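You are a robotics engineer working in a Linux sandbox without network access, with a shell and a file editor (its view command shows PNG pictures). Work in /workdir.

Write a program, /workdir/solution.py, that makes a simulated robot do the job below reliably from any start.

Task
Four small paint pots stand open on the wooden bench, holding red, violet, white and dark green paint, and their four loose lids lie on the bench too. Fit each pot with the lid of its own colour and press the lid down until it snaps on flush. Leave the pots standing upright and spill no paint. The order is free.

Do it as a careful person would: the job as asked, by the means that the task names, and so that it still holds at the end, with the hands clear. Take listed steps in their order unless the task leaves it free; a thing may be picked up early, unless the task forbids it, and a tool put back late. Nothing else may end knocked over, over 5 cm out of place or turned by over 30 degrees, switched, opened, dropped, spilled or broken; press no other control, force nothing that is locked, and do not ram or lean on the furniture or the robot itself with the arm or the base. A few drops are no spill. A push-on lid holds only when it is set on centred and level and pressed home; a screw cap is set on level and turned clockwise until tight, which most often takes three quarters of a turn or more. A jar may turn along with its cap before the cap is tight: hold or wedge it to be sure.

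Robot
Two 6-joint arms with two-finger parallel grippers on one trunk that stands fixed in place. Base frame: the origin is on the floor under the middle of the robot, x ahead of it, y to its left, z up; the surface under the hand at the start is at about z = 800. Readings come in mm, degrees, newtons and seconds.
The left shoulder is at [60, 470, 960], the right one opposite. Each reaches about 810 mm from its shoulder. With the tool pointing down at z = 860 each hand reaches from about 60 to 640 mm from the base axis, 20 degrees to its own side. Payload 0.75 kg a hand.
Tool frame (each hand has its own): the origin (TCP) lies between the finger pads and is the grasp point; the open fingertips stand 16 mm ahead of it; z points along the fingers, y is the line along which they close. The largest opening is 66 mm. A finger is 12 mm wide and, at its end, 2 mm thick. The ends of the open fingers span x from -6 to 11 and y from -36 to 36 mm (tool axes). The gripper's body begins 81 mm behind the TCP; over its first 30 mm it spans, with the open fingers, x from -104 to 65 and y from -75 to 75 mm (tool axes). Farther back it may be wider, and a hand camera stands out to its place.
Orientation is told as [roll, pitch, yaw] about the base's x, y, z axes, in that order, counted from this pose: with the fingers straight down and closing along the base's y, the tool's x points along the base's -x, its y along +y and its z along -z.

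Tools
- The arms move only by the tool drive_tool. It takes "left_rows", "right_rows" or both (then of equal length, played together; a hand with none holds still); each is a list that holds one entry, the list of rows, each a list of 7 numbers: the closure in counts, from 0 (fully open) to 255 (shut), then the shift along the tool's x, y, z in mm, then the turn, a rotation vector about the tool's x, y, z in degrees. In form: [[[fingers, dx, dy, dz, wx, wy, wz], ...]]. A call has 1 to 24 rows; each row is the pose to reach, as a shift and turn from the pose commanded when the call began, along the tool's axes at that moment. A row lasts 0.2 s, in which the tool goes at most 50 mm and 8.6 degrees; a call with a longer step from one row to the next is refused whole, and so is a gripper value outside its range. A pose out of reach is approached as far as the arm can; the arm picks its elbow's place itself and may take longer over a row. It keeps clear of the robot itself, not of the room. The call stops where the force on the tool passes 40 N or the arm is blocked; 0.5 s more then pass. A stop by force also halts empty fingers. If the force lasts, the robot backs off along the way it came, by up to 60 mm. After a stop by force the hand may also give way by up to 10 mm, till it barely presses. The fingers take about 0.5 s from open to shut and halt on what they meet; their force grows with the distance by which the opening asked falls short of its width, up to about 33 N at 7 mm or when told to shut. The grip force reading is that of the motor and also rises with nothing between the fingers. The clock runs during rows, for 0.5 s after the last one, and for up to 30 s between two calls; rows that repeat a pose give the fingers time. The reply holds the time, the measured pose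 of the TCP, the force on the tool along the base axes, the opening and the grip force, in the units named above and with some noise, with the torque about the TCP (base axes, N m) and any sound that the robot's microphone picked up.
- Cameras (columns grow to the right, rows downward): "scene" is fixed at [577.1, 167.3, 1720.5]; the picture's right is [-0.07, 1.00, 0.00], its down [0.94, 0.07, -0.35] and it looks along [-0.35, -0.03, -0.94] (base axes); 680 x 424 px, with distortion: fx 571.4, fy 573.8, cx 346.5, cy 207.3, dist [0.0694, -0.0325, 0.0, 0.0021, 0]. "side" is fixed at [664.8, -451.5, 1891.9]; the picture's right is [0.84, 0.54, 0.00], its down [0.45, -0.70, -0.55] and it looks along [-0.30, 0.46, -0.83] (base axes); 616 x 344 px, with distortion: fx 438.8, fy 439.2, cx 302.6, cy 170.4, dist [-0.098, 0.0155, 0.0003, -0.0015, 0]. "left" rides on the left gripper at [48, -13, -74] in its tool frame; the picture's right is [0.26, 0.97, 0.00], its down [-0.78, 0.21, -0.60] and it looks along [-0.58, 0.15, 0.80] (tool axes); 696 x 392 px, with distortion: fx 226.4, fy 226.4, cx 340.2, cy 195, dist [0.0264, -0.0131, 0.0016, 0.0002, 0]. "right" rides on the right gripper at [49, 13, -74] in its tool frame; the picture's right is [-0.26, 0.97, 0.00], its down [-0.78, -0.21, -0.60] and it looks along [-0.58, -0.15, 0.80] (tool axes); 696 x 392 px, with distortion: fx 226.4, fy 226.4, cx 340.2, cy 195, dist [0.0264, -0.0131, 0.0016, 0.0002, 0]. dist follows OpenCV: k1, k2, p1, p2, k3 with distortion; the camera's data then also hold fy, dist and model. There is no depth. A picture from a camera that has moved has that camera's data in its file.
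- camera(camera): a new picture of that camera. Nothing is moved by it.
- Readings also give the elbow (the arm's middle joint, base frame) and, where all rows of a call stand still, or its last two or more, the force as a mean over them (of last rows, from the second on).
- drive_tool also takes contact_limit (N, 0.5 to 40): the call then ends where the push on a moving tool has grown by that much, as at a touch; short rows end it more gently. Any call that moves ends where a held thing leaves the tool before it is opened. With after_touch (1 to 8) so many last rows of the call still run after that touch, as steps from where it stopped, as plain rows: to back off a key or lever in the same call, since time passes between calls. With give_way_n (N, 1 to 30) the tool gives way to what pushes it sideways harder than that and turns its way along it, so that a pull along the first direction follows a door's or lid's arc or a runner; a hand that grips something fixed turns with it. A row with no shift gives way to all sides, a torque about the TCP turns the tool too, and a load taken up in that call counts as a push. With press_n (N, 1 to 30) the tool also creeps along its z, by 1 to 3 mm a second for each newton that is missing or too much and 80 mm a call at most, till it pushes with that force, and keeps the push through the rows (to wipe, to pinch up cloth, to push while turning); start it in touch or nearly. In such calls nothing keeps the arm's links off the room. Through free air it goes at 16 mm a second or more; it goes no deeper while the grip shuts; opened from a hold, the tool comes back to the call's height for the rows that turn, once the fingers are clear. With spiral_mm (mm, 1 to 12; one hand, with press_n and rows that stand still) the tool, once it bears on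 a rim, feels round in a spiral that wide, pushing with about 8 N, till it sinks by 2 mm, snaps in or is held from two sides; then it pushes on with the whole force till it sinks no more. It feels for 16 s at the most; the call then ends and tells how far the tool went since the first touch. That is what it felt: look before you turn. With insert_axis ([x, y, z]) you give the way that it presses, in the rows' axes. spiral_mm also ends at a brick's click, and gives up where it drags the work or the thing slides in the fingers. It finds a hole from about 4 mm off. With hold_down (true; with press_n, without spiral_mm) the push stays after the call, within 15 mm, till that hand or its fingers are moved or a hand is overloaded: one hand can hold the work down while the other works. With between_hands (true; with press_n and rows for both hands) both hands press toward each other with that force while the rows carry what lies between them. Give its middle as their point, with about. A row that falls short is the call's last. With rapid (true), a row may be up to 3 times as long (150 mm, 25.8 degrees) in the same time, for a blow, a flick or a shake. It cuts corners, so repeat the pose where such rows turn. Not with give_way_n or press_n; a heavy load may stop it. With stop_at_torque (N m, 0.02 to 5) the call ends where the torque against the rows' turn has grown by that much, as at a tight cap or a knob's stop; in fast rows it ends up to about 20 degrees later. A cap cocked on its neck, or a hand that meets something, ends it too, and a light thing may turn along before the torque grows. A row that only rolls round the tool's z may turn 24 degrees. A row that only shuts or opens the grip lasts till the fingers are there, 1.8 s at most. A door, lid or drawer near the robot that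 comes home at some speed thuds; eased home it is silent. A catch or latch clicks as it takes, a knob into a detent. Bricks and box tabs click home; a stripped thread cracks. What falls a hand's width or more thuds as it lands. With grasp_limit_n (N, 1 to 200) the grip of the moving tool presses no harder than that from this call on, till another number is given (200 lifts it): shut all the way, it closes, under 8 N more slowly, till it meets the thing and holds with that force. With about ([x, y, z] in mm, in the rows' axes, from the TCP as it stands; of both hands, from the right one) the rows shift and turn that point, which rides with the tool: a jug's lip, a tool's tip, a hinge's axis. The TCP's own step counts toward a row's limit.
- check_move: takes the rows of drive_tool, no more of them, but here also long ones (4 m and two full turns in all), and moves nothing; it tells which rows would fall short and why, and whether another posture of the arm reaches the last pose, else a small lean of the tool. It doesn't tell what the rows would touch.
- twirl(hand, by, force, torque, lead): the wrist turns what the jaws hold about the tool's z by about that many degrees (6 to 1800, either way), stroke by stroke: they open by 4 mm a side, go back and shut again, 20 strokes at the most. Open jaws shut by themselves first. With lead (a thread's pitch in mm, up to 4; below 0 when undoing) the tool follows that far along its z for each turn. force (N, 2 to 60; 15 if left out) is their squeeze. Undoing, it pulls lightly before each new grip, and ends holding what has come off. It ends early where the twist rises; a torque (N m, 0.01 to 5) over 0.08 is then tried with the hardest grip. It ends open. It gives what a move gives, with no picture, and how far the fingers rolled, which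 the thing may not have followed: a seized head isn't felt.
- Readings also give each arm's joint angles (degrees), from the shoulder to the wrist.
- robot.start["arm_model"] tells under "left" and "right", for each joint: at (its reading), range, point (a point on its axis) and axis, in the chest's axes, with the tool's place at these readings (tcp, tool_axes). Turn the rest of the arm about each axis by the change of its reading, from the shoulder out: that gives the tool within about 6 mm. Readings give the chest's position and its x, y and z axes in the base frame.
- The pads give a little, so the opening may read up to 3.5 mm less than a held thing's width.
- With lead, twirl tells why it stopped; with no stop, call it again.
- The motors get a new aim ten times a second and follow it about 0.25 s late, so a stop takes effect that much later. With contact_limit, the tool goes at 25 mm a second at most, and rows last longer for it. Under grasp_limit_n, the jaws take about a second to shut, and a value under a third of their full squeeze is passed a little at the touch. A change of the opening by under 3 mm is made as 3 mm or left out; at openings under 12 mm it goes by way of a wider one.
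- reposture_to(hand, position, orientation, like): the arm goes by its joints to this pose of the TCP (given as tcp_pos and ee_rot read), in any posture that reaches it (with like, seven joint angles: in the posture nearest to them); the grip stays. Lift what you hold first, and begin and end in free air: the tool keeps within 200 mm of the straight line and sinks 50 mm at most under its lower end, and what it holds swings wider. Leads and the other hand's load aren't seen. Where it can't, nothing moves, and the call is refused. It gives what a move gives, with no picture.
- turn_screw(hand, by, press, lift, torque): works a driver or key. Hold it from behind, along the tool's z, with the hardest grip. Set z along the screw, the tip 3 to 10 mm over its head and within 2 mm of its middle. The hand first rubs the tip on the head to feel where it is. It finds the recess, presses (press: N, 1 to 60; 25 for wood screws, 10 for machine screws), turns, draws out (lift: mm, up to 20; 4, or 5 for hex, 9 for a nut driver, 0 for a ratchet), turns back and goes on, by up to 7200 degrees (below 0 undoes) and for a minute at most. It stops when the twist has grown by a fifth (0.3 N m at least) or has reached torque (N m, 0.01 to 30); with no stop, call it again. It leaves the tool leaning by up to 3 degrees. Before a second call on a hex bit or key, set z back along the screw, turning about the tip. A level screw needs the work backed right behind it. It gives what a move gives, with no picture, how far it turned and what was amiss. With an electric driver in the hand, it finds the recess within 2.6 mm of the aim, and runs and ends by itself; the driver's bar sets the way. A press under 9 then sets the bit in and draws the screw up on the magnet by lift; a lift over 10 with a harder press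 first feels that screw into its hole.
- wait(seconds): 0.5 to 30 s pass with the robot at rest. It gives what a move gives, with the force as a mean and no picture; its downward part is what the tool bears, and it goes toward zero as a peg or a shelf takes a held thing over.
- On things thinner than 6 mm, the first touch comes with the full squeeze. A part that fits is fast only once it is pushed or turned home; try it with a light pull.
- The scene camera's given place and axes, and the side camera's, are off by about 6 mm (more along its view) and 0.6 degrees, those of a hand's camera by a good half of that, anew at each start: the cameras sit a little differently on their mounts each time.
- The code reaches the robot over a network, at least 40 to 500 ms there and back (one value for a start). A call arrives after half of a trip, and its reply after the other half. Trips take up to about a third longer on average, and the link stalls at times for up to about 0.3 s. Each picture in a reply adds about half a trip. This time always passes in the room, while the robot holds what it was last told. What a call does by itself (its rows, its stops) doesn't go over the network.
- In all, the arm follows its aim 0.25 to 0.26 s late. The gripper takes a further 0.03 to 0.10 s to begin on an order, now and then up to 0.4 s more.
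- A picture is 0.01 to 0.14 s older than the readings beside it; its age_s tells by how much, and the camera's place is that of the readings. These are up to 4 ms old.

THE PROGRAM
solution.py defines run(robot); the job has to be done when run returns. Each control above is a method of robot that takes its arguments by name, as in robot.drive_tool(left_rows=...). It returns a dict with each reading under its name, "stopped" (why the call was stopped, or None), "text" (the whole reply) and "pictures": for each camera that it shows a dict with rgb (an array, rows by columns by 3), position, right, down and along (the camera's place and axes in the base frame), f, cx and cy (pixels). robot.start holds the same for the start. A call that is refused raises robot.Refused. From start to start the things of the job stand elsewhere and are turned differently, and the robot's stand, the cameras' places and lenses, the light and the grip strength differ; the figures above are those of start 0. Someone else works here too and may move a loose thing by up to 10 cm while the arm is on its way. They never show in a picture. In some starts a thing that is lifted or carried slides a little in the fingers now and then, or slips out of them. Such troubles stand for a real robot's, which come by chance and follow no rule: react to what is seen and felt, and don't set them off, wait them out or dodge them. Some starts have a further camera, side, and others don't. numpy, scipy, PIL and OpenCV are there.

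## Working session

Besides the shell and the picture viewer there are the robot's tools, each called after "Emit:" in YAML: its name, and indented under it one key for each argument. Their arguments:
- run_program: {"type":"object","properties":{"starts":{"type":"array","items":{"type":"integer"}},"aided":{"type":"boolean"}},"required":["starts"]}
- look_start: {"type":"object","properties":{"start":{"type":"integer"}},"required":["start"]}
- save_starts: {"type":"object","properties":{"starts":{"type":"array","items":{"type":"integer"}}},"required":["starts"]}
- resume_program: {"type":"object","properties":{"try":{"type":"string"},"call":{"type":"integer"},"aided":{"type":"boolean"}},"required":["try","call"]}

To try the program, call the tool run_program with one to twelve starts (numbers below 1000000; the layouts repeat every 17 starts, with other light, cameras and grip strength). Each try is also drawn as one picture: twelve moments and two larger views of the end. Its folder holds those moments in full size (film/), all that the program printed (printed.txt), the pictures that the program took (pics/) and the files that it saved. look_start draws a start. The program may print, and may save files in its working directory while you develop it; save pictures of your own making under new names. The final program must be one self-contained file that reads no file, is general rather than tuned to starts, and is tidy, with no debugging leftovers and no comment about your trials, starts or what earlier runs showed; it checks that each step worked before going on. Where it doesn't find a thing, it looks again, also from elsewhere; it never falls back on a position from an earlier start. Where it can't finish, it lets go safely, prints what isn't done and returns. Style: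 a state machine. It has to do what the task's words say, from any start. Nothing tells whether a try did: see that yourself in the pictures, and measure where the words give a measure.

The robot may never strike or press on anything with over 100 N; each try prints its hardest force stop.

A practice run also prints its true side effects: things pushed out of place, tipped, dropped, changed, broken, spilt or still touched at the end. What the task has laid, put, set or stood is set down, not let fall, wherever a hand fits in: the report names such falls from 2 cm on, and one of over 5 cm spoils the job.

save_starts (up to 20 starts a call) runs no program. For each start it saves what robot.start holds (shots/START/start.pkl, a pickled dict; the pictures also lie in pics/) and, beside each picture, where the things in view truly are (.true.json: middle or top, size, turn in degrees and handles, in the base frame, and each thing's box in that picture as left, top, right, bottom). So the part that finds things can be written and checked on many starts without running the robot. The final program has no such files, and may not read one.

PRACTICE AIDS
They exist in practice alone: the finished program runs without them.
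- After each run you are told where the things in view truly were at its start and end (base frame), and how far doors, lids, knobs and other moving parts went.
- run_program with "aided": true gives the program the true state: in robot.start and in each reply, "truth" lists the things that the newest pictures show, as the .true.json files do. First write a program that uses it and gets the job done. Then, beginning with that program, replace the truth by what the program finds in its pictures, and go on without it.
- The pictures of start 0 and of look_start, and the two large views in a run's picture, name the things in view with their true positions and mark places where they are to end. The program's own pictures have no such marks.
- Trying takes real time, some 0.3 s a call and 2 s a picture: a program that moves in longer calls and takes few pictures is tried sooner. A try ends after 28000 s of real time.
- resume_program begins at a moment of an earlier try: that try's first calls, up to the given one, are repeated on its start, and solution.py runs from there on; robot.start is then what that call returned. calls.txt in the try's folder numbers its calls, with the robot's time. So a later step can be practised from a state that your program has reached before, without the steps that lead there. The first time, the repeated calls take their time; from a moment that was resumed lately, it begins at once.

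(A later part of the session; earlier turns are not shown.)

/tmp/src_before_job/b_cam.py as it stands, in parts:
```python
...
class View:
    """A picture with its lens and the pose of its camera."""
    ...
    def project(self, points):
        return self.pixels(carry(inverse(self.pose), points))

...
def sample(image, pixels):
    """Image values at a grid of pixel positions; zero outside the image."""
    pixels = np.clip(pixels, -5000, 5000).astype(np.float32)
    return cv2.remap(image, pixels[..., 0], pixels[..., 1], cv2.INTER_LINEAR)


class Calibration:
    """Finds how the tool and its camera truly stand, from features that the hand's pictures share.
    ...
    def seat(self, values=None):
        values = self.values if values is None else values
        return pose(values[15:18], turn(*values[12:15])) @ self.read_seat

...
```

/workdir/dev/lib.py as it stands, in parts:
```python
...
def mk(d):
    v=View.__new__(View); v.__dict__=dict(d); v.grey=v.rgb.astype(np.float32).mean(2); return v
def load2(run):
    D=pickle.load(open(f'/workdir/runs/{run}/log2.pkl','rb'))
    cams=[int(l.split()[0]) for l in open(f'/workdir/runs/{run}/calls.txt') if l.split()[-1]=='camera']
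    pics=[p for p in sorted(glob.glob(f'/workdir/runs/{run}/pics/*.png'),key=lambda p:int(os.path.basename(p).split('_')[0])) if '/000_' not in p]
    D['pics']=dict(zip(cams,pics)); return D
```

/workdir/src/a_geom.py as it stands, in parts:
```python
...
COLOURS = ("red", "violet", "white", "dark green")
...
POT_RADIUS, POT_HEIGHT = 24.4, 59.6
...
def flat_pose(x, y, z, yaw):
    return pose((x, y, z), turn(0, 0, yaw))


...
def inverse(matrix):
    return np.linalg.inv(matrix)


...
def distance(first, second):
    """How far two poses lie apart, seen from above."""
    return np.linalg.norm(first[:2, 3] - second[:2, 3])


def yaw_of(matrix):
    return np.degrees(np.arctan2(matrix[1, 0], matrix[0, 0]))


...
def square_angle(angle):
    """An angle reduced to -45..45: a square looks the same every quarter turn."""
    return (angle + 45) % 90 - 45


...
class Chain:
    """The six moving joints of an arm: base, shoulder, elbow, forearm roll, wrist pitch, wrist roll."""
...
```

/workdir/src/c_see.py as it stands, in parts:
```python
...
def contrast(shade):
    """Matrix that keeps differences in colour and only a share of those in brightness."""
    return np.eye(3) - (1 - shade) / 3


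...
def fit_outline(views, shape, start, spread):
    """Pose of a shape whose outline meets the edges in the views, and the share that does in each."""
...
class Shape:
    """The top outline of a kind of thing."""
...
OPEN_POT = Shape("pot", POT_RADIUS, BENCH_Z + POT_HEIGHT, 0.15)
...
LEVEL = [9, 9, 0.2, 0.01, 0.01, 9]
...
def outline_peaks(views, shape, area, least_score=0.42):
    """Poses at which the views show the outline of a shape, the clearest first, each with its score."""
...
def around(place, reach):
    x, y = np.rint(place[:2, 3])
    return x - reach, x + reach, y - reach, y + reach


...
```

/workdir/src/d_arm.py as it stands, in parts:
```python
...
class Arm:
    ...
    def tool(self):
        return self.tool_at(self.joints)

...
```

View /tmp/c.png

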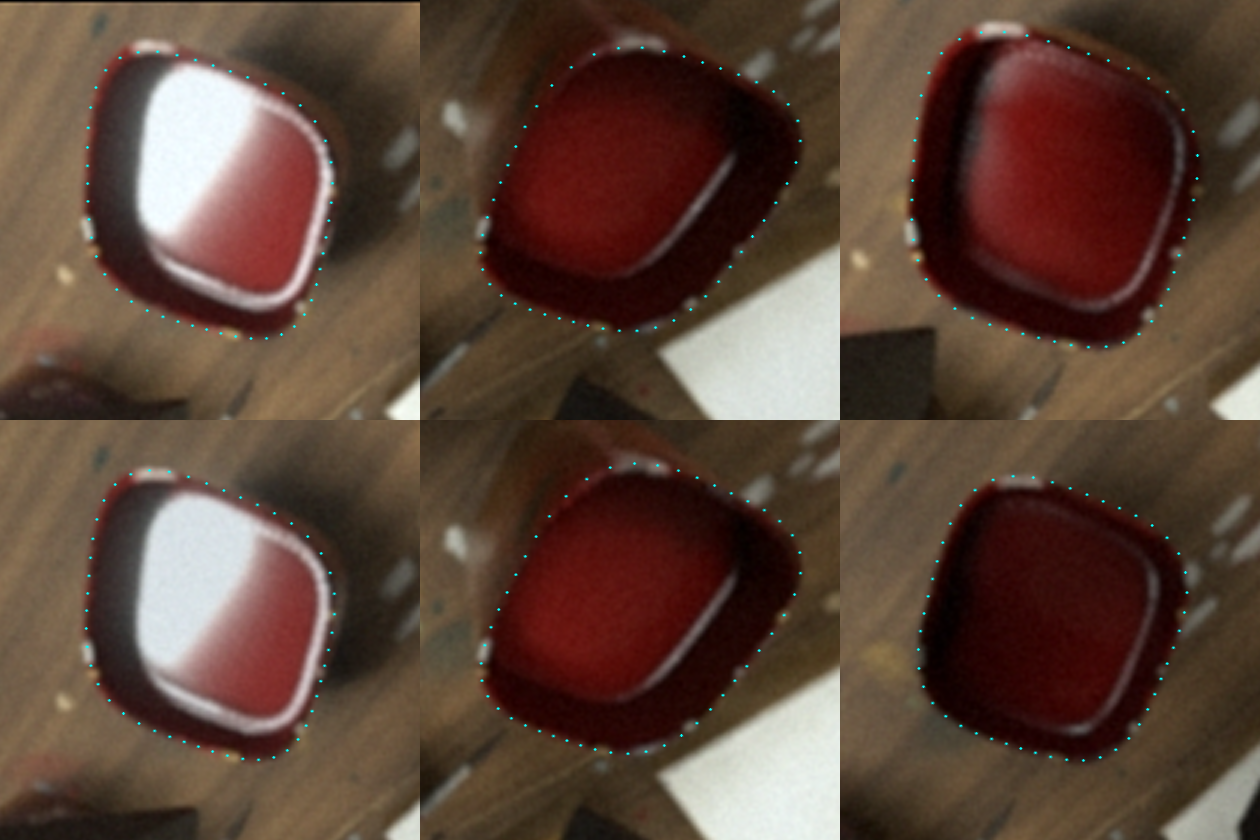

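```bash
cd /workdir/dev && cat > t39.py <<'EOF'
from lib import *
import lib
from collections import defaultdict
MODE=[0]
def find_edges(view, points, reach, shade):
    pixels = view.project(points)
    along = np.roll(pixels, -1, 0) - np.roll(pixels, 1, 0)
    normals = along[:, ::-1] * [1, -1] / (np.linalg.norm(along, axis=1, keepdims=True) + 1e-9)
    steps = np.arange(-reach - 2, reach + 2.1, 0.25)
    grid = pixels[:, None] + steps[:, None] * normals[:, None]
    raw=sample(view.rgb.astype(np.float32), grid)
    if MODE[0]==1: raw=raw/(raw.mean(1,keepdims=True)+8)*90
    if MODE[0]==2: raw=np.log(raw+8)*90
    if MODE[0]==3: raw=np.sqrt(raw+4)*19
    profiles = ndimage.gaussian_filter1d(raw @ contrast(shade), 1.0, axis=0, mode="wrap")
    slopes = np.linalg.norm(ndimage.gaussian_filter1d(profiles, 2.5, axis=1, order=1, mode="nearest"), axis=2) * 4
    peaks = (slopes >= np.roll(slopes, 1, 1)) & (slopes > np.roll(slopes, -1, 1)) & (np.abs(steps) <= reach)
    best = np.argmax(peaks * slopes * np.exp(-0.5 * (steps / reach) ** 2), 1).clip(1, len(steps) - 2)
    before, top, after = (slopes[np.arange(len(points)), best + k] for k in (-1, 0, 1))
    offsets = steps[best] + 0.125 * (after - before) / np.maximum(2 * top - before - after, 1e-6)
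    seen = peaks.any(1) & (sample(view.free, grid).min(1) > 0)
    return pixels + np.where(seen, offsets, 0)[:, None] * normals, normals, seen * top / np.hypot(top, 6.0)
lib.find_edges=find_edges
def potsets(runs):
  for run in runs:
    D=load2(run); L=[e for e in D['log'] if e['kind']=='look']
    for k,e in enumerate(L[:-1]):
        if e['state']=='find_pot' and L[k+1]['state']!='find_pot':
            V=[mk(f['view']) for f in L[k-2:k+1] if f['state']=='find_pot']; h=e['hand']
            nx=[f for f in L[k+1:] if f['hand']==h]
            if not nx or len(V)<3: continue
            ch=Chain(D['start'],h); cal=Calibration(ch,inverse(ch.tool)@View(D['start']['pictures'][h]).pose); cal.values=nx[0]['values']
            for v in V: v.pose=cal.tool(v.joints)@cal.seat()
            T=e['truth'][e['colour']+' paint pot']; pk=outline_peaks(V,OPEN_POT,around(flat_pose(*T['centre'],0),20))
            if pk: yield run,e,V,pk[0][0],T
if __name__=='__main__':
  S=defaultdict(list); n=0
  OPT=((0,0.15),(1,0.15),(1,0.35),(2,0.15),(3,0.15),(3,0.35))
  for run,e,V,P,T in potsets(sys.argv[1:]):
    key=(run,e['colour'],e['hand'])
    if S['seen'].count(key)>=1: continue
    S['seen'].append(key); ref=None
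    for o in OPT:
        MODE[0]=o[0]; sh=Shape('p',POT_RADIUS,859.6,o[1])
        F=[fit_outline(V,sh,flat_pose(*P[:3,3],T['yaw']+d),LEVEL) for d in (-7,0,7)]
        p,s=F[1]; ref=p if ref is None else ref
        singles=[fit_outline([v],sh,p,[9,9,0.01,0.01,0.01,9])[0] for v in V]
        S[o,e['colour']].append([s.min(),s.mean(),max(abs(square_angle(yaw_of(f[0])-yaw_of(p))) for f in F),abs(square_angle(yaw_of(p)-T['yaw'])),distance(p,ref),np.sqrt(np.mean([distance(q,p)**2 for q in singles])),p[2,3]-859.6])
  print('minshare meanshare yawspread yawerr dcentre singles z   (median / worst)')
  for c in COLOURS:
    for o in OPT:
        a=np.array(S[o,c]); print(c[:3],o,len(a),np.median(a,0),np.r_[a[:,:2].min(0),np.abs(a[:,2:]).max(0)])
EOF
time python3 t39.py 020_start0 020_start2 020_start4 020_start7 023_start5 023_start6 023_start8 023_start10 023_start11 023_start12
```

```text
minshare meanshare yawspread yawerr dcentre singles z   (median / worst)
red (0, 0.15) 10 [0.62 0.69 0.15 0.57 0.   0.21 0.11] [0.31 0.39 3.26 3.37 0.   0.63 0.43]
red (1, 0.15) 10 [0.68 0.75 0.08 0.35 0.04 0.23 0.08] [0.52 0.67 0.27 0.96 0.4  0.48 0.61]
red (1, 0.35) 10 [0.67 0.76 0.05 0.41 0.08 0.2  0.  ] [0.51 0.68 0.22 0.97 0.34 0.31 0.69]
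red (2, 0.15) 10 [ 0.49  0.58  0.8   0.99  0.17  0.36 -0.53] [ 0.33  0.4  15.06  4.08  0.57  0.68  0.78]
red (3, 0.15) 10 [ 0.54  0.63  0.1   0.54  0.09  0.27 -0.36] [ 0.36  0.47 12.39  2.81  0.62  0.63  0.56]
red (3, 0.35) 10 [ 0.6   0.69  0.12  0.56  0.09  0.27 -0.33] [0.48 0.56 7.2  1.96 0.33 0.39 0.7 ]
vio (0, 0.15) 10 [0.67 0.74 0.03 0.59 0.   0.17 0.21] [0.51 0.64 0.03 1.82 0.   0.6  0.5 ]
vio (1, 0.15) 10 [0.74 0.81 0.02 0.57 0.02 0.16 0.28] [0.53 0.71 0.16 1.82 0.03 0.34 0.61]
vio (1, 0.35) 10 [0.67 0.75 0.06 0.38 0.04 0.18 0.07] [0.53 0.68 0.54 0.92 0.15 0.37 0.43]
vio (2, 0.15) 10 [ 0.6   0.7   0.09  0.64  0.23  0.25 -0.38] [0.33 0.49 1.25 3.18 0.42 0.55 0.82]
vio (3, 0.15) 10 [ 0.67  0.75  0.05  0.47  0.1   0.21 -0.11] [0.43 0.58 0.11 2.39 0.22 0.63 0.45]
vio (3, 0.35) 10 [ 0.63  0.7   0.06  0.44  0.09  0.26 -0.29] [0.4  0.52 1.03 1.22 0.29 0.48 0.61]
whi (0, 0.15) 11 [0.63 0.72 0.13 0.19 0.   0.22 0.56] [0.42 0.49 4.12 0.98 0.   1.03 1.27]
whi (1, 0.15) 11 [0.58 0.66 0.34 0.42 0.11 0.25 0.67] [0.36 0.48 6.56 1.   1.18 1.18 0.85]
whi (1, 0.35) 11 [0.56 0.68 0.31 0.33 0.09 0.35 0.2 ] [0.46 0.59 9.21 4.9  1.07 1.08 0.81]
whi (2, 0.15) 11 [0.51 0.56 0.68 0.76 0.21 0.29 0.35] [0.37 0.52 5.84 2.63 0.41 0.67 0.76]
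whi (3, 0.15) 11 [0.63 0.69 0.48 0.5  0.08 0.28 0.46] [0.36 0.51 5.88 1.22 0.22 1.1  1.11]
whi (3, 0.35) 11 [0.6  0.65 0.68 0.45 0.2  0.33 0.14] [0.38 0.52 5.15 2.3  0.98 1.05 0.44]
dar (0, 0.15) 10 [0.75 0.8  0.02 0.41 0.   0.13 0.27] [0.61 0.72 0.02 1.29 0.   0.24 0.47]
dar (1, 0.15) 10 [0.79 0.83 0.02 0.41 0.04 0.16 0.31] [0.6  0.7  0.08 1.43 0.1  0.26 0.57]
dar (1, 0.35) 10 [0.78 0.83 0.02 0.33 0.05 0.15 0.14] [0.46 0.63 0.34 1.23 0.09 0.73 0.45]
dar (2, 0.15) 10 [ 0.43  0.49  0.23  0.51  0.48  0.39 -0.52] [ 0.29  0.37 11.71  2.21  1.67  0.69  0.95]
dar (3, 0.15) 10 [ 0.61  0.7   0.03  0.55  0.23  0.18 -0.3 ] [0.42 0.52 0.17 1.42 0.37 0.4  0.71]
dar (3, 0.35) 10 [ 0.66  0.71  0.04  0.48  0.09  0.18 -0.32] [0.39 0.59 0.91 1.34 0.45 0.81 0.95]
real	0m42.864s
user	0m42.208s
sys	0m0.720s
```

```bash
cd /workdir; ls; wc -l src/*.py; cat src/a_geom.py src/b_cam.py
```

```text
dev
pics
runs
shots
solution.py
src
src_bak1
start0
  198 src/a_geom.py
  186 src/b_cam.py
  254 src/c_see.py
  286 src/d_arm.py
  117 src/e_plan.py
  425 src/f_job.py
 1466 total
"""Fit four paint pots with their own lids and press each lid home.

Lengths are in mm, angles in degrees, forces in N; a pose is a 4 x 4 matrix in the base frame.
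"""
from collections import Counter
from copy import copy
from dataclasses import dataclass
from itertools import product

import cv2
import numpy as np
from scipy import ndimage
from scipy.spatial.transform import Rotation

COLOURS = ("red", "violet", "white", "dark green")
HANDS = ("left", "right")

# The bench and the things on it. Pots and lids are rounded squares (superellipses).
BENCH_Z = 800.0
BENCH_AREA = (230.0, 650.0, -520.0, 560.0)  # x and y range in which things are looked for
SQUARENESS = 3.3
LID_RADIUS, LID_HEIGHT = 26.9, 7.0
POT_RADIUS, POT_HEIGHT = 24.4, 59.6
LID_OVERLAP = 3.6  # how far a closed lid reaches down over the rim

# The gripper, in the tool's frame.
TIP_Z = 16.0
FULL_OPENING = 66.0
SHUT = 255
FINGER = ((16, -5, 7, 3), (0, -9, 11, 10), (-20, -16, 17, 19), (-45, -24, 24, 27), (-62, -28, 28, 30))  # z, x from, x to, thickness
BODY = (((-25, 25), (-78, 78), (-110, -70)), ((35, 66), (-32, 32), (-100, -55)), ((-104, -25), (-28, 28), (-125, -75)))

UP = np.array([0.0, 0.0, 1.0])
TOOL_DOWN = np.diag([-1.0, 1.0, -1.0])


# ---------------------------------------------------------------- geometry

def turn(*vector):
    """Rotation matrix of a rotation vector."""
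    return Rotation.from_rotvec(vector, degrees=True).as_matrix()


def turn_vector(matrix):
    return Rotation.from_matrix(matrix).as_rotvec(degrees=True)


def pose(position=(0, 0, 0), rotation=np.eye(3)):
    matrix = np.eye(4)
    matrix[:3, :3], matrix[:3, 3] = rotation, position
    return matrix


def flat_pose(x, y, z, yaw):
    return pose((x, y, z), turn(0, 0, yaw))


def shifted(matrix, shift):
    return pose(shift) @ matrix


def inverse(matrix):
    return np.linalg.inv(matrix)


def nudged(matrix, values):
    """A pose shifted and turned along its own axes."""
    return matrix @ pose(values[:3], turn(*values[3:6]))


def quarters(matrix):
    """A pose turned about its own z in the four ways that leave a square as it is."""
    return [nudged(matrix, [0, 0, 0, 0, 0, angle]) for angle in (0, 90, 180, 270)]


def carry(matrix, points):
    """Points given in a pose's frame, told in the frame of that pose."""
    return points @ matrix[:3, :3].T + matrix[:3, 3]


def pose_gap(start, goal):
    """Shift and turn (base axes) that lead from one pose to another."""
    return np.r_[goal[:3, 3] - start[:3, 3], turn_vector(goal[:3, :3] @ start[:3, :3].T)]


def distance(first, second):
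    """How far two poses lie apart, seen from above."""
    return np.linalg.norm(first[:2, 3] - second[:2, 3])


def yaw_of(matrix):
    return np.degrees(np.arctan2(matrix[1, 0], matrix[0, 0]))


def tilt_of(matrix):
    return np.degrees(np.arccos(np.clip(matrix[2, 2], -1, 1)))


def square_angle(angle):
    """An angle reduced to -45..45: a square looks the same every quarter turn."""
    return (angle + 45) % 90 - 45


def attitude(azimuth, lean):
    """Tool rotation: fingers down, leaning about their closing line towards the azimuth."""
    return turn(0, 0, azimuth) @ turn(0, -lean, 0) @ TOOL_DOWN


def azimuth_of(tool):
    return np.degrees(np.arctan2(-tool[0, 1], tool[1, 1]))


def outline(radius, count=96):
    """Points and outward normals of a rounded square in the plane z = 0."""
    angle = (np.arange(count) + 0.5) * 2 * np.pi / count
    way = np.stack([np.cos(angle), np.sin(angle), 0 * angle], 1)
    points = radius * way / (np.abs(way) ** SQUARENESS).sum(1, keepdims=True) ** (1 / SQUARENESS)
    normals = np.sign(way) * np.abs(way) ** (SQUARENESS - 1)
    return points, normals / np.linalg.norm(normals, axis=1, keepdims=True)


def finger_points(side, opening):
    """Corners of one finger (side 1 or -1) in the tool's frame."""
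    return np.array([(x, side * (opening / 2 + y), z)
                     for z, x0, x1, thickness in FINGER for x in (x0, x1) for y in (0, thickness)], float)


def hand_points():
    """Points all over the open gripper, in the tool's frame."""
    boxes = [point for box in BODY for point in product(*(np.linspace(low, high, 2 + (high - low) // 15) for low, high in box))]
    return np.vstack([boxes, finger_points(1, FULL_OPENING), finger_points(-1, FULL_OPENING)])


HAND_POINTS = hand_points()


def robust_fit(residuals, start, spread, scale, rounds, weights=1.0, step=1e-3):
    """Gauss-Newton fit with Cauchy weights and a prior of the given spread about zero."""
    values = np.array(start, float)
    spread = np.asarray(spread, float)
    for _ in range(rounds):
        now = residuals(values)
        slopes = np.stack([residuals(values + way) - residuals(values - way) for way in np.eye(len(values)) * step], 1) / (2 * step)
        weighted = slopes * (weights / (scale ** 2 + now ** 2))[:, None]
        values -= np.linalg.solve(weighted.T @ slopes + np.diag(spread ** -2), weighted.T @ now + values / spread ** 2)
    return values


# ---------------------------------------------------------------- kinematics

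class Chain:
    """The six moving joints of an arm: base, shoulder, elbow, forearm roll, wrist pitch, wrist roll."""

    MOVING = [0, 1, 3, 4, 5, 6]

    def __init__(self, start, hand):
        model = start["arm_model"][hand]
        chest = pose(start["chest position"], np.transpose(start["chest axes"]))
        axes = np.array(model["axis"])[self.MOVING] @ chest[:3, :3].T
        self.axes = axes / np.linalg.norm(axes, axis=1, keepdims=True)
        self.points = carry(chest, np.array(model["point"])[self.MOVING])
        self.origin = np.array(model["at"])[self.MOVING]
        self.limits = np.array(model["range"])[self.MOVING].T
        tool = chest @ pose(model["tcp"], np.transpose(model["tool_axes"]))
        self.tool = pose(tool[:3, 3], turn(*turn_vector(tool[:3, :3])))
        self.skews = [np.cross(np.eye(3), axis) for axis in self.axes]

    def forward(self, joints):
        """Tool pose and Jacobian (per degree) for one set of joint angles or a stack of them."""
        angles = np.radians(np.asarray(joints) - self.origin)
        frame = np.broadcast_to(np.eye(4), angles.shape[:-1] + (4, 4))
        axes, points = [], []
        for k, skew in enumerate(self.skews):
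            axes.append(frame[..., :3, :3] @ self.axes[k])
            points.append(frame[..., :3, :3] @ self.points[k] + frame[..., :3, 3])
            angle = angles[..., k, None, None]
            link = np.zeros(frame.shape)
            link[..., :3, :3] = np.eye(3) + np.sin(angle) * skew + (1 - np.cos(angle)) * (skew @ skew)
            link[..., :3, 3] = self.points[k] - link[..., :3, :3] @ self.points[k]
            link[..., 3, 3] = 1
            frame = frame @ link
        tool = frame @ self.tool
        axes = np.stack(axes, -2)
        levers = np.cross(axes, tool[..., None, :3, 3] - np.stack(points, -2)) * np.pi / 180
        return tool, np.concatenate([levers, axes], -1).swapaxes(-1, -2)

    def approach(self, goal, guess):
        """Joint angles near the guess that bring the tool nearest to the goal, and by how much it misses."""
        joints = np.array(guess, float)
        for _ in range(30):
            tool, jacobian = self.forward(joints)
            gap = pose_gap(tool, goal)
            miss = np.abs(gap).max()
            if miss < 1e-3:
                break
            step = np.linalg.solve(jacobian.T @ jacobian + min(1e-2, 1e-2 * miss) * np.eye(6), jacobian.T @ gap)
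            joints += step * min(1.0, 25 / np.abs(step).max())
        return joints, miss


# ---------------------------------------------------------------- pictures

class View:
    """A picture with its lens and the pose of its camera."""

    def __init__(self, picture):
        self.rgb = np.ascontiguousarray(picture["rgb"], dtype=np.uint8)
        self.grey = self.rgb.astype(np.float32).mean(2)
        axes = np.transpose([picture["right"], picture["down"], picture["along"]])
        self.pose = pose(picture["position"], turn(*turn_vector(axes)))
        self.focus = np.array([picture["f"], picture.get("fy", picture["f"])])
        self.centre = np.array([picture["cx"], picture["cy"]])
        self.distortion = np.array(picture.get("dist", [0.0] * 5), float)
        self.free = np.ones(self.rgb.shape[:2], np.uint8)  # where the gripper does not block the view

    def pixels(self, local):
        """Where points given in the camera's frame appear."""
        depth = np.maximum(local[..., 2], 1.0)
        x, y = local[..., 0] / depth, local[..., 1] / depth
        r2 = np.minimum(x * x + y * y, 4.0)
        k1, k2, p1, p2, k3 = self.distortion
        gain = 1 + r2 * (k1 + r2 * (k2 + r2 * k3))
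        bent = [x * gain + 2 * p1 * x * y + p2 * (r2 + 2 * x * x), y * gain + p1 * (r2 + 2 * y * y) + 2 * p2 * x * y]
        return np.stack(bent, -1) * self.focus + self.centre

    def project(self, points):
        return self.pixels(carry(inverse(self.pose), points))

    def rays(self, pixels):
        """Unit rays through pixels, in the camera's frame."""
        lens = np.array([[self.focus[0], 0, self.centre[0]], [0, self.focus[1], self.centre[1]], [0, 0, 1]])
        flat = cv2.undistortPoints(np.reshape(pixels, (-1, 1, 2)).astype(float), lens, self.distortion).reshape(-1, 2)
        rays = np.c_[flat, np.ones(len(flat))]
        return rays / np.linalg.norm(rays, axis=1, keepdims=True)

    def hidden_by(self, solids, margin):
        """Mask of the pixels that convex solids (corner points in the camera's frame) cover."""
        mask = np.zeros(self.free.shape, np.uint8)
        for corners in solids:
            cv2.fillConvexPoly(mask, cv2.convexHull(np.rint(self.pixels(corners)).astype(np.int32)), 1)
        return cv2.dilate(mask, np.ones((2 * margin + 1,) * 2, np.uint8))


def sample(image, pixels):
    """Image values at a grid of pixel positions; zero outside the image."""
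    pixels = np.clip(pixels, -5000, 5000).astype(np.float32)
    return cv2.remap(image, pixels[..., 0], pixels[..., 1], cv2.INTER_LINEAR)


class Calibration:
    """Finds how the tool and its camera truly stand, from features that the hand's pictures share.

    The unknowns are the offset of each joint, its sag under the arm's weight, the camera's seat on the
    gripper and the height of the bench. Features on the bench must meet there; others must have rays that meet.
    """

    SPREAD = np.array([0.01, 1.5, 1.5, 3, 3, 3] + [0.01, 0.5, 0.5, 0.5, 0.5, 0.01] + [0.4] * 3 + [4] * 3 + [3.0])
    PARTNERS = 8
    MATCHES_PER_PAIR = 120
    LEAST_GAIN = 0.12

    def __init__(self, chain, seat):
        self.chain = chain
        self.read_seat = seat
        self.values = np.zeros(len(self.SPREAD))
        self.views = []
        self.pairs = np.zeros((0, 2), int)
        self.rays = np.zeros((0, 2, 3))
        self.detector = cv2.SIFT_create(1500, contrastThreshold=0.012, edgeThreshold=8)

    def joint_error(self, joints, values):
        weight_lever = self.chain.forward(joints)[1][..., 2, :] / 7
        return values[:6] + values[6:12] * weight_lever

    def tool(self, joints, values=None):
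        """True pose of the tool at joint readings, with the bench at BENCH_Z."""
        values = self.values if values is None else values
        return shifted(self.chain.forward(joints + self.joint_error(joints, values))[0], values[18] * UP)

    def joints_for(self, tool, guess):
        """Joint readings at which the tool truly has a pose, or None."""
        true_joints, miss = self.chain.approach(shifted(tool, -self.values[18] * UP), guess)
        if miss > 0.01:
            return None
        joints = true_joints
        for _ in range(3):
            joints = true_joints - self.joint_error(joints, self.values)
        return joints

    def seat(self, values=None):
        values = self.values if values is None else values
        return pose(values[15:18], turn(*values[12:15])) @ self.read_seat

    def add(self, view):
        """Match a new view with the earlier ones that stand nearest and with a few others."""
        spots, looks = self.detector.detectAndCompute(cv2.cvtColor(view.rgb, cv2.COLOR_RGB2GRAY), view.free)
        small = [k for k, spot in enumerate(spots) if spot.size < 12]
        if len(small) < 10:
            return
        view.spots = view.rays(np.array([spots[k].pt for k in small]) - 0.25)  # SIFT tells a quarter pixel too much
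        view.looks = np.sqrt(looks[small] / looks[small].sum(1, keepdims=True))
        order = np.argsort([np.linalg.norm(pose_gap(view.pose, old.pose) * [1, 1, 1, 2, 2, 2]) for old in self.views])
        picks = np.unique(np.geomspace(1, max(len(order), 1), self.PARTNERS).astype(int)) - 1
        for k in order if len(order) <= self.PARTNERS else order[picks]:
            old = self.views[k]
            likeness = view.looks @ old.looks.T
            best = likeness.argmax(1)
            second, first = np.sqrt(np.maximum(2 - 2 * np.partition(likeness, -2, 1)[:, -2:], 1e-9)).T
            moved = np.linalg.norm(view.spots - old.spots[best], axis=1) > 0.01
            good = np.flatnonzero((likeness.argmax(0)[best] == np.arange(len(best))) & (first < 0.75 * second) & moved)
            good = good[np.argsort(first[good])][:self.MATCHES_PER_PAIR]
            self.pairs = np.r_[self.pairs, np.tile([len(self.views), k], (len(good), 1))]
            self.rays = np.r_[self.rays, np.stack([view.spots[good], old.spots[best[good]]], 1)]
        self.views.append(view)

    def lines(self, values, which):
        """Origins and directions of both rays of the chosen matches."""
        cameras = (self.tool(np.array([view.joints for view in self.views]), values) @ self.seat(values))[self.pairs[which]]
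        return cameras[..., :3, 3], np.einsum("npij,npj->npi", cameras[..., :3, :3], self.rays[which])

    def misses(self, values, which):
        """By how many pixels the rays of matches pass each other."""
        origins, ways = self.lines(values, which)
        across = np.cross((origins[:, 1] - origins[:, 0])[:, None], ways)
        return (across[:, 0] * ways[:, 1]).sum(1) / np.sqrt((across ** 2).sum((1, 2)) + 1e-3) * self.views[0].focus[0]

    def crossings(self, values, which):
        """Where the rays of matches cross, and by how many pixels a millimetre of height shows there."""
        origins, ways = self.lines(values, which)
        across = np.cross(ways[:, 0], ways[:, 1])
        parallax = np.linalg.norm(across, axis=1) + 1e-9
        lengths = (np.cross(origins[:, 1] - origins[:, 0], ways[:, 1]) * across).sum(1) / parallax ** 2
        points = origins[:, 0] + ways[:, 0] * lengths[:, None]
        return points, self.views[0].focus[0] * parallax / np.maximum(lengths, 50) / np.sqrt(2)

    def fit(self, scale, with_bench=True):
        """Improve the unknowns with the matches that agree to about so many pixels."""
        meeting = np.flatnonzero(np.abs(self.misses(self.values, slice(None))) < 6 * scale)
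        points, gain = self.crossings(self.values, meeting)
        low = with_bench & (gain > self.LEAST_GAIN) & (np.abs(points[:, 2] - BENCH_Z) < 2.5)

        def residuals(values):
            heights = self.crossings(values, meeting[low])[0][:, 2] - BENCH_Z
            return np.r_[self.misses(values, meeting), heights * gain[low]]

        self.values = robust_fit(residuals, self.values, self.SPREAD, scale, rounds=3)
        for view in self.views:
            view.pose = self.tool(view.joints) @ self.seat()

    def bench_height(self):
        """Height of the lowest crowded level among the matched features."""
        points, gain = self.crossings(self.values, np.abs(self.misses(self.values, slice(None))) < 0.6)
        x, _, z = points.T
        heights = z[(gain > self.LEAST_GAIN) & (np.abs(z - BENCH_Z) < 30) & (x > BENCH_AREA[0] + 70)]
        if len(heights) < 20:
            return None
        crowd = (np.abs(heights[:, None] - heights) < 1.0).sum(1)
        level = heights[crowd >= 0.3 * crowd.max()].min()
        for _ in range(3):
            level = np.median(heights[np.abs(heights - level) < 2.0])
        return level

    def solve(self):
        """Fit the unknowns afresh. False if the pictures do not bear the result out."""
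        if len(self.pairs) < 200:
            return False
        self.values = np.zeros(len(self.SPREAD))
        for scale in (4, 2, 1, 0.4):
            self.fit(scale, with_bench=False)
        height = self.bench_height()
        if height is None:
            return False
        self.values[18] += BENCH_Z - height
        self.fit(0.3)
        return np.mean(np.abs(self.misses(self.values, slice(None))) < 0.5) > 0.4

    def improve(self, views):
        """Take in new views, but for those with the arm nearly straight, where its readings are poor."""
        for view in views:
            if view.joints[2] > 33:
                self.add(view)
        self.fit(0.3)
        for view in views:
            view.pose = self.tool(view.joints) @ self.seat()
```

```bash
cd /workdir; cat src/c_see.py
```

```text
# ---------------------------------------------------------------- outlines

def contrast(shade):
    """Matrix that keeps differences in colour and only a share of those in brightness."""
    return np.eye(3) - (1 - shade) / 3


def find_edges(view, points, reach, shade):
    """The strongest edge within reach of each point of a closed outline: its pixel, the normal and a weight."""
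    pixels = view.project(points)
    along = np.roll(pixels, -1, 0) - np.roll(pixels, 1, 0)
    normals = along[:, ::-1] * [1, -1] / (np.linalg.norm(along, axis=1, keepdims=True) + 1e-9)
    steps = np.arange(-reach - 2, reach + 2.1, 0.25)
    grid = pixels[:, None] + steps[:, None] * normals[:, None]
    profiles = ndimage.gaussian_filter1d(sample(view.rgb.astype(np.float32), grid) @ contrast(shade), 1.0, axis=0, mode="wrap")
    slopes = np.linalg.norm(ndimage.gaussian_filter1d(profiles, 2.5, axis=1, order=1, mode="nearest"), axis=2) * 4
    peaks = (slopes >= np.roll(slopes, 1, 1)) & (slopes > np.roll(slopes, -1, 1)) & (np.abs(steps) <= reach)
    best = np.argmax(peaks * slopes * np.exp(-0.5 * (steps / reach) ** 2), 1).clip(1, len(steps) - 2)
    before, top, after = (slopes[np.arange(len(points)), best + k] for k in (-1, 0, 1))
    offsets = steps[best] + 0.125 * (after - before) / np.maximum(2 * top - before - after, 1e-6)
    seen = peaks.any(1) & (sample(view.free, grid).min(1) > 0)
    return pixels + np.where(seen, offsets, 0)[:, None] * normals, normals, seen * top / np.hypot(top, 6.0)


def fit_outline(views, shape, start, spread):
    """Pose of a shape whose outline meets the edges in the views, and the share that does in each."""
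    rim = outline(shape.radius, 160)[0]
    values = np.zeros(6)
    for reach in (6, 3, 2, 2):
        edges = [find_edges(view, carry(nudged(start, values), rim), reach, shape.shade) for view in views]

        def gaps(values):
            points = carry(nudged(start, values), rim)
            return np.array([((view.project(points) - pixels) * normals).sum(1) for view, (pixels, normals, _) in zip(views, edges)])

        weights = np.array([weight for *_, weight in edges])
        values = robust_fit(lambda v: gaps(v).ravel(), values, spread, reach / 5, 3, weights.ravel() ** 2 / 4)
    return nudged(start, values), ((np.abs(gaps(values)) < 1.0) * weights).mean(1)


# ---------------------------------------------------------------- finding things

@dataclass(frozen=True)
class Shape:
    """The top outline of a kind of thing."""
    name: str
    radius: float
    height: float
    shade: float  # how much its contrast in brightness counts when it is measured


LOOSE_LID = Shape("lid", LID_RADIUS, BENCH_Z + LID_HEIGHT, 1.0)
OPEN_POT = Shape("pot", POT_RADIUS, BENCH_Z + POT_HEIGHT, 0.15)
LIDDED_POT = Shape("lidded pot", LID_RADIUS, BENCH_Z + POT_HEIGHT + LID_HEIGHT - LID_OVERLAP, 1.0)

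# Tints (log of red and of blue over green), counted from the tint of the bench.
TINTS = {"red": (0.95, 0.2), "violet": (-0.11, 0.68), "white": (-0.28, 0.24), "dark green": (-0.9, 0.07)}
WOOD_TINT = 0.2  # bare wood stays within this

# How far a fit may shift and turn a thing that stands on the bench; seen from close by, its size tells its distance.
LEVEL = [9, 9, 0.2, 0.01, 0.01, 9]
LEVEL_CLOSE = [9, 9, 0.5, 0.2, 0.2, 9]


@dataclass
class Sighting:
    shape: Shape
    colour: str  # None for a tint that is none of the paints
    place: np.ndarray
    score: float


def level_grid(area, height, step=1.0):
    x, y = np.meshgrid(np.arange(area[0], area[1], step), np.arange(area[2], area[3], step), indexing="ij")
    return np.stack([x, y, np.full(x.shape, height)], -1)


def edge_map(views, grid):
    """Directions of the edges in colour (as complex numbers of twice the angle) on a level grid."""
    edges, cover = np.zeros(grid.shape[:2], complex), np.zeros(grid.shape[:2])
    for view in views:
        pixels = view.project(grid)
        flat = cv2.GaussianBlur(np.log(sample(view.rgb.astype(np.float32), pixels) + 8) @ contrast(0.1), (0, 0), 1.3)
        along_x, along_y = np.gradient(flat, axis=(0, 1))
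        sight = view.pose[:3, 3] - grid
        sharpness = np.minimum(view.focus[0] * sight[..., 2] / (sight ** 2).sum(-1), 1.0) ** 2
        weight = cv2.erode(sample(view.free, pixels), np.ones((7, 7), np.uint8)) * sharpness
        edges += weight * ((along_x + 1j * along_y) ** 2).sum(-1) / ((along_x ** 2 + along_y ** 2).sum(-1) + 0.015 ** 2)
        cover += weight
    return edges / (cover + 0.15)


def outline_peaks(views, shape, area, least_score=0.42):
    """Poses at which the views show the outline of a shape, the clearest first, each with its score."""
    margin = 34
    grid = level_grid(np.add(area, [-margin, margin, -margin, margin]), shape.height)
    edges = edge_map(views, grid)
    parts = edges.real.astype(np.float32), edges.imag.astype(np.float32)
    rim, normals = outline(shape.radius, 360)
    yaws, scores = np.arange(-45, 45, 7.5), []
    for yaw in yaws:
        x, y, _ = np.rint(rim @ turn(0, 0, yaw).T).astype(int).T + margin
        template = np.zeros((2 * margin + 1,) * 2, complex)
        np.add.at(template, (x, y), ((normals[:, 0] + 1j * normals[:, 1]) * np.exp(1j * np.radians(yaw))) ** 2 / len(rim))
        scores.append(sum(cv2.filter2D(part, -1, kernel.astype(np.float32)) for part, kernel in zip(parts, (template.real, template.imag))))
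    inner = np.s_[margin:-margin, margin:-margin]
    best, turns = np.max(scores, 0)[inner], np.argmax(scores, 0)[inner]
    peaks = np.argwhere((best == ndimage.maximum_filter(best, 41)) & (best > least_score))
    found = [(flat_pose(*grid[inner][i, j], yaws[turns[i, j]]), best[i, j]) for i, j in peaks]
    return sorted(found, key=lambda peak: -peak[1])


def tint(colour):
    logs = np.log(colour + 8.0)
    return logs[..., [0, 2]] - logs[..., [1]]


def colours_at(view, points):
    pixels = view.project(points.reshape(1, -1, 3))
    return sample(view.rgb, pixels)[sample(view.free, pixels) > 0].astype(float)


def bench_colour(view):
    wood = colours_at(view, level_grid((300, 530, -400, 500), BENCH_Z, 8.0))
    return np.median(wood, 0) if len(wood) > 20 else None


def tint_of(views, place):
    """Tint within an outline, counted from the bench's; darker pixels are preferred, as they do not glare."""
    inside = carry(place, level_grid((-14, 15, -14, 15), 0.0, 2.0))
    tints = []
    for view in views:
        seen, wood = colours_at(view, inside), bench_colour(view)
        if len(seen) > 80 and wood is not None:
            tints.append(tint(np.percentile(seen, 35, 0)) - tint(wood))
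    return np.median(tints, 0) if tints else np.zeros(2)


def find_things(views, area):
    """The lids and pots that the views show in an area."""
    peaks = [(shape, place, score) for shape in (OPEN_POT, LIDDED_POT, LOOSE_LID) for place, score in outline_peaks(views, shape, area)]
    # The top of a lid on a pot can pass for a rim, and the paint in a pot for a lid on the bench.
    precedence = {LIDDED_POT: 0.28, OPEN_POT: 0.2, LOOSE_LID: 0.0}
    peaks.sort(key=lambda peak: -peak[2] - precedence[peak[0]])
    found = []
    for shape, place, score in peaks:
        seen = tint_of(views, place)
        if np.linalg.norm(seen) > WOOD_TINT and all(distance(place, other.place) > 42 for other in found):
            colour = min(TINTS, key=lambda name: np.linalg.norm(seen - TINTS[name]))
            found.append(Sighting(shape, colour if np.linalg.norm(seen - TINTS[colour]) < np.linalg.norm(seen) else None, place, score))
    return found


def around(place, reach):
    x, y = np.rint(place[:2, 3])
    return x - reach, x + reach, y - reach, y + reach


def in_sight(view, place, radius):
    """The share of an outline that lies in a view and is not hidden by the hand."""
    return sample(view.free, view.project(carry(place, outline(radius + 3, 32)[0]))[None]).mean()


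def measure_pot(views, place, least_sight=0.5):
    """Exact pose of an open pot's rim near a guess, or None unless every view that should show it does."""
    views = [view for view in views if in_sight(view, place, POT_RADIUS) > least_sight]
    if not views:
        return None
    place, shares = fit_outline(views, OPEN_POT, place, LEVEL)
    agreed = all(share > 0.4 * in_sight(view, place, POT_RADIUS) for view, share in zip(views, shares))
    return place if agreed else None


def measure_lid(view, place, spread):
    """Exact pose of a lid on the bench near a guess, turned as nearly like the guess as it can be; or None."""
    peaks = outline_peaks([view], LOOSE_LID, around(place, 10), least_score=0.35)
    if not peaks:
        return None
    start = min(quarters(peaks[0][0]), key=lambda turned: abs(pose_gap(place, turned)[5]))
    return fit_outline([view], LOOSE_LID, start, spread)[0]


class LidFace:
    """The pattern on a lid's top, by which the lid is followed between the fingers in any light."""

    STEP = 0.6

    def __init__(self, view, place):
        self.grid = self.level(LID_RADIUS + 1, LID_RADIUS + 1)
        pattern, seen = self.pattern(view, place, self.grid)
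        self.inside = seen & ((np.abs(self.grid / (LID_RADIUS - 1.8)) ** SQUARENESS).sum(-1) < 1)
        self.known = pattern * self.inside[..., None]

    def level(self, reach_x, reach_y):
        x, y = (self.STEP * (np.rint(reach / self.STEP) + 0.5) for reach in (reach_x, reach_y))
        return level_grid((-x + self.STEP / 2, x, -y + self.STEP / 2, y), 0.0, self.STEP)

    @staticmethod
    def pattern(view, place, grid):
        """Slopes of brightness in the plane of a lid, strong ones all alike, and where that plane is seen."""
        pixels = view.project(carry(place, grid))
        slopes = np.stack(np.gradient(cv2.GaussianBlur(np.log(sample(view.grey, pixels) + 8), (0, 0), 1.0)), -1)
        seen = sample(view.free, pixels) > 0
        return slopes / np.sqrt((slopes ** 2).sum(-1, keepdims=True) + 0.04 ** 2) * seen[..., None], seen

    def search(self, view, planes, reach_x, reach_y):
        """The best match within some reach of any of the given poses, in their planes."""
        wide = self.level(LID_RADIUS + 1 + reach_x, LID_RADIUS + 1 + reach_y)
        middle = (np.array(wide.shape[:2]) - self.grid.shape[:2]) / 2
        matches = []
        for plane in planes:
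            scores = cv2.matchTemplate(self.pattern(view, plane, wide)[0], self.known, cv2.TM_CCORR)
            shift = (np.unravel_index(scores.argmax(), scores.shape) - middle) * self.STEP
            matches.append((scores.max(), nudged(plane, [*shift, 0, 0, 0, 0])))
        return max(matches, key=lambda match: match[0])[1]

    def fit(self, view, guess):
        """Exact pose of the pattern near a guess, and how alike it is there (1 at most)."""
        def found(values):
            return self.pattern(view, nudged(guess, values), self.grid)[0][self.inside].ravel()

        known = self.known[self.inside]
        weights = np.repeat((known ** 2).sum(1), 2) / 30
        values = robust_fit(lambda v: found(v) - known.ravel(), np.zeros(6), [3, 3, 3, 2, 5, 5], 0.3, 9, weights, step=0.25)
        best = found(values)
        return nudged(guess, values), best @ known.ravel() / (np.linalg.norm(best) * np.linalg.norm(known) + 1e-9)

    def find_held(self, view, guess):
        """Pose of a lid between the fingers, where it can slide along its x and z and tip about its y; or None."""
        planes = [nudged(guess, [0, 0, depth, 0, tip, 0]) for depth, tip in product(range(-8, 9, 2), range(-36, 37, 4))]
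        starts = guess, self.search(view, planes, 18, 4)
        place, likeness = max((self.fit(view, start) for start in starts), key=lambda match: match[1])
        return place if likeness > 0.25 else None


def recognise(faces, view, guess, reach):
    """Which of a lid's four quarter turns shows within some reach of a guess, and its pose; or None twice."""
    tilts = (0, 0), (7, 0), (-7, 0), (0, 7), (0, -7)
    planes = [nudged(guess, [0, 0, depth, *tilt, yaw]) for depth, tilt, yaw in product(np.linspace(-0.7, 0.7, 7) * reach, tilts, (-6, 0, 6))]
    matches = [(face, *face.fit(view, face.search(view, planes, reach, reach))) for face in faces]
    *_, (_, _, second), (face, place, best) = sorted(matches, key=lambda match: match[2])
    return (face, place) if 2 * best - second > 0.47 else (None, None)


def clutter(views, points):
    """The share of some points on the bench that is not bare wood; all of it if they are not seen."""
    shares = []
    for view in views:
        seen, wood = colours_at(view, points), bench_colour(view)
        if len(seen) > 0.7 * points[..., 0].size and wood is not None:
            shares.append(np.mean(np.linalg.norm(tint(seen) - tint(wood), axis=1) > WOOD_TINT))
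    return np.median(shares) if shares else 1.0
```

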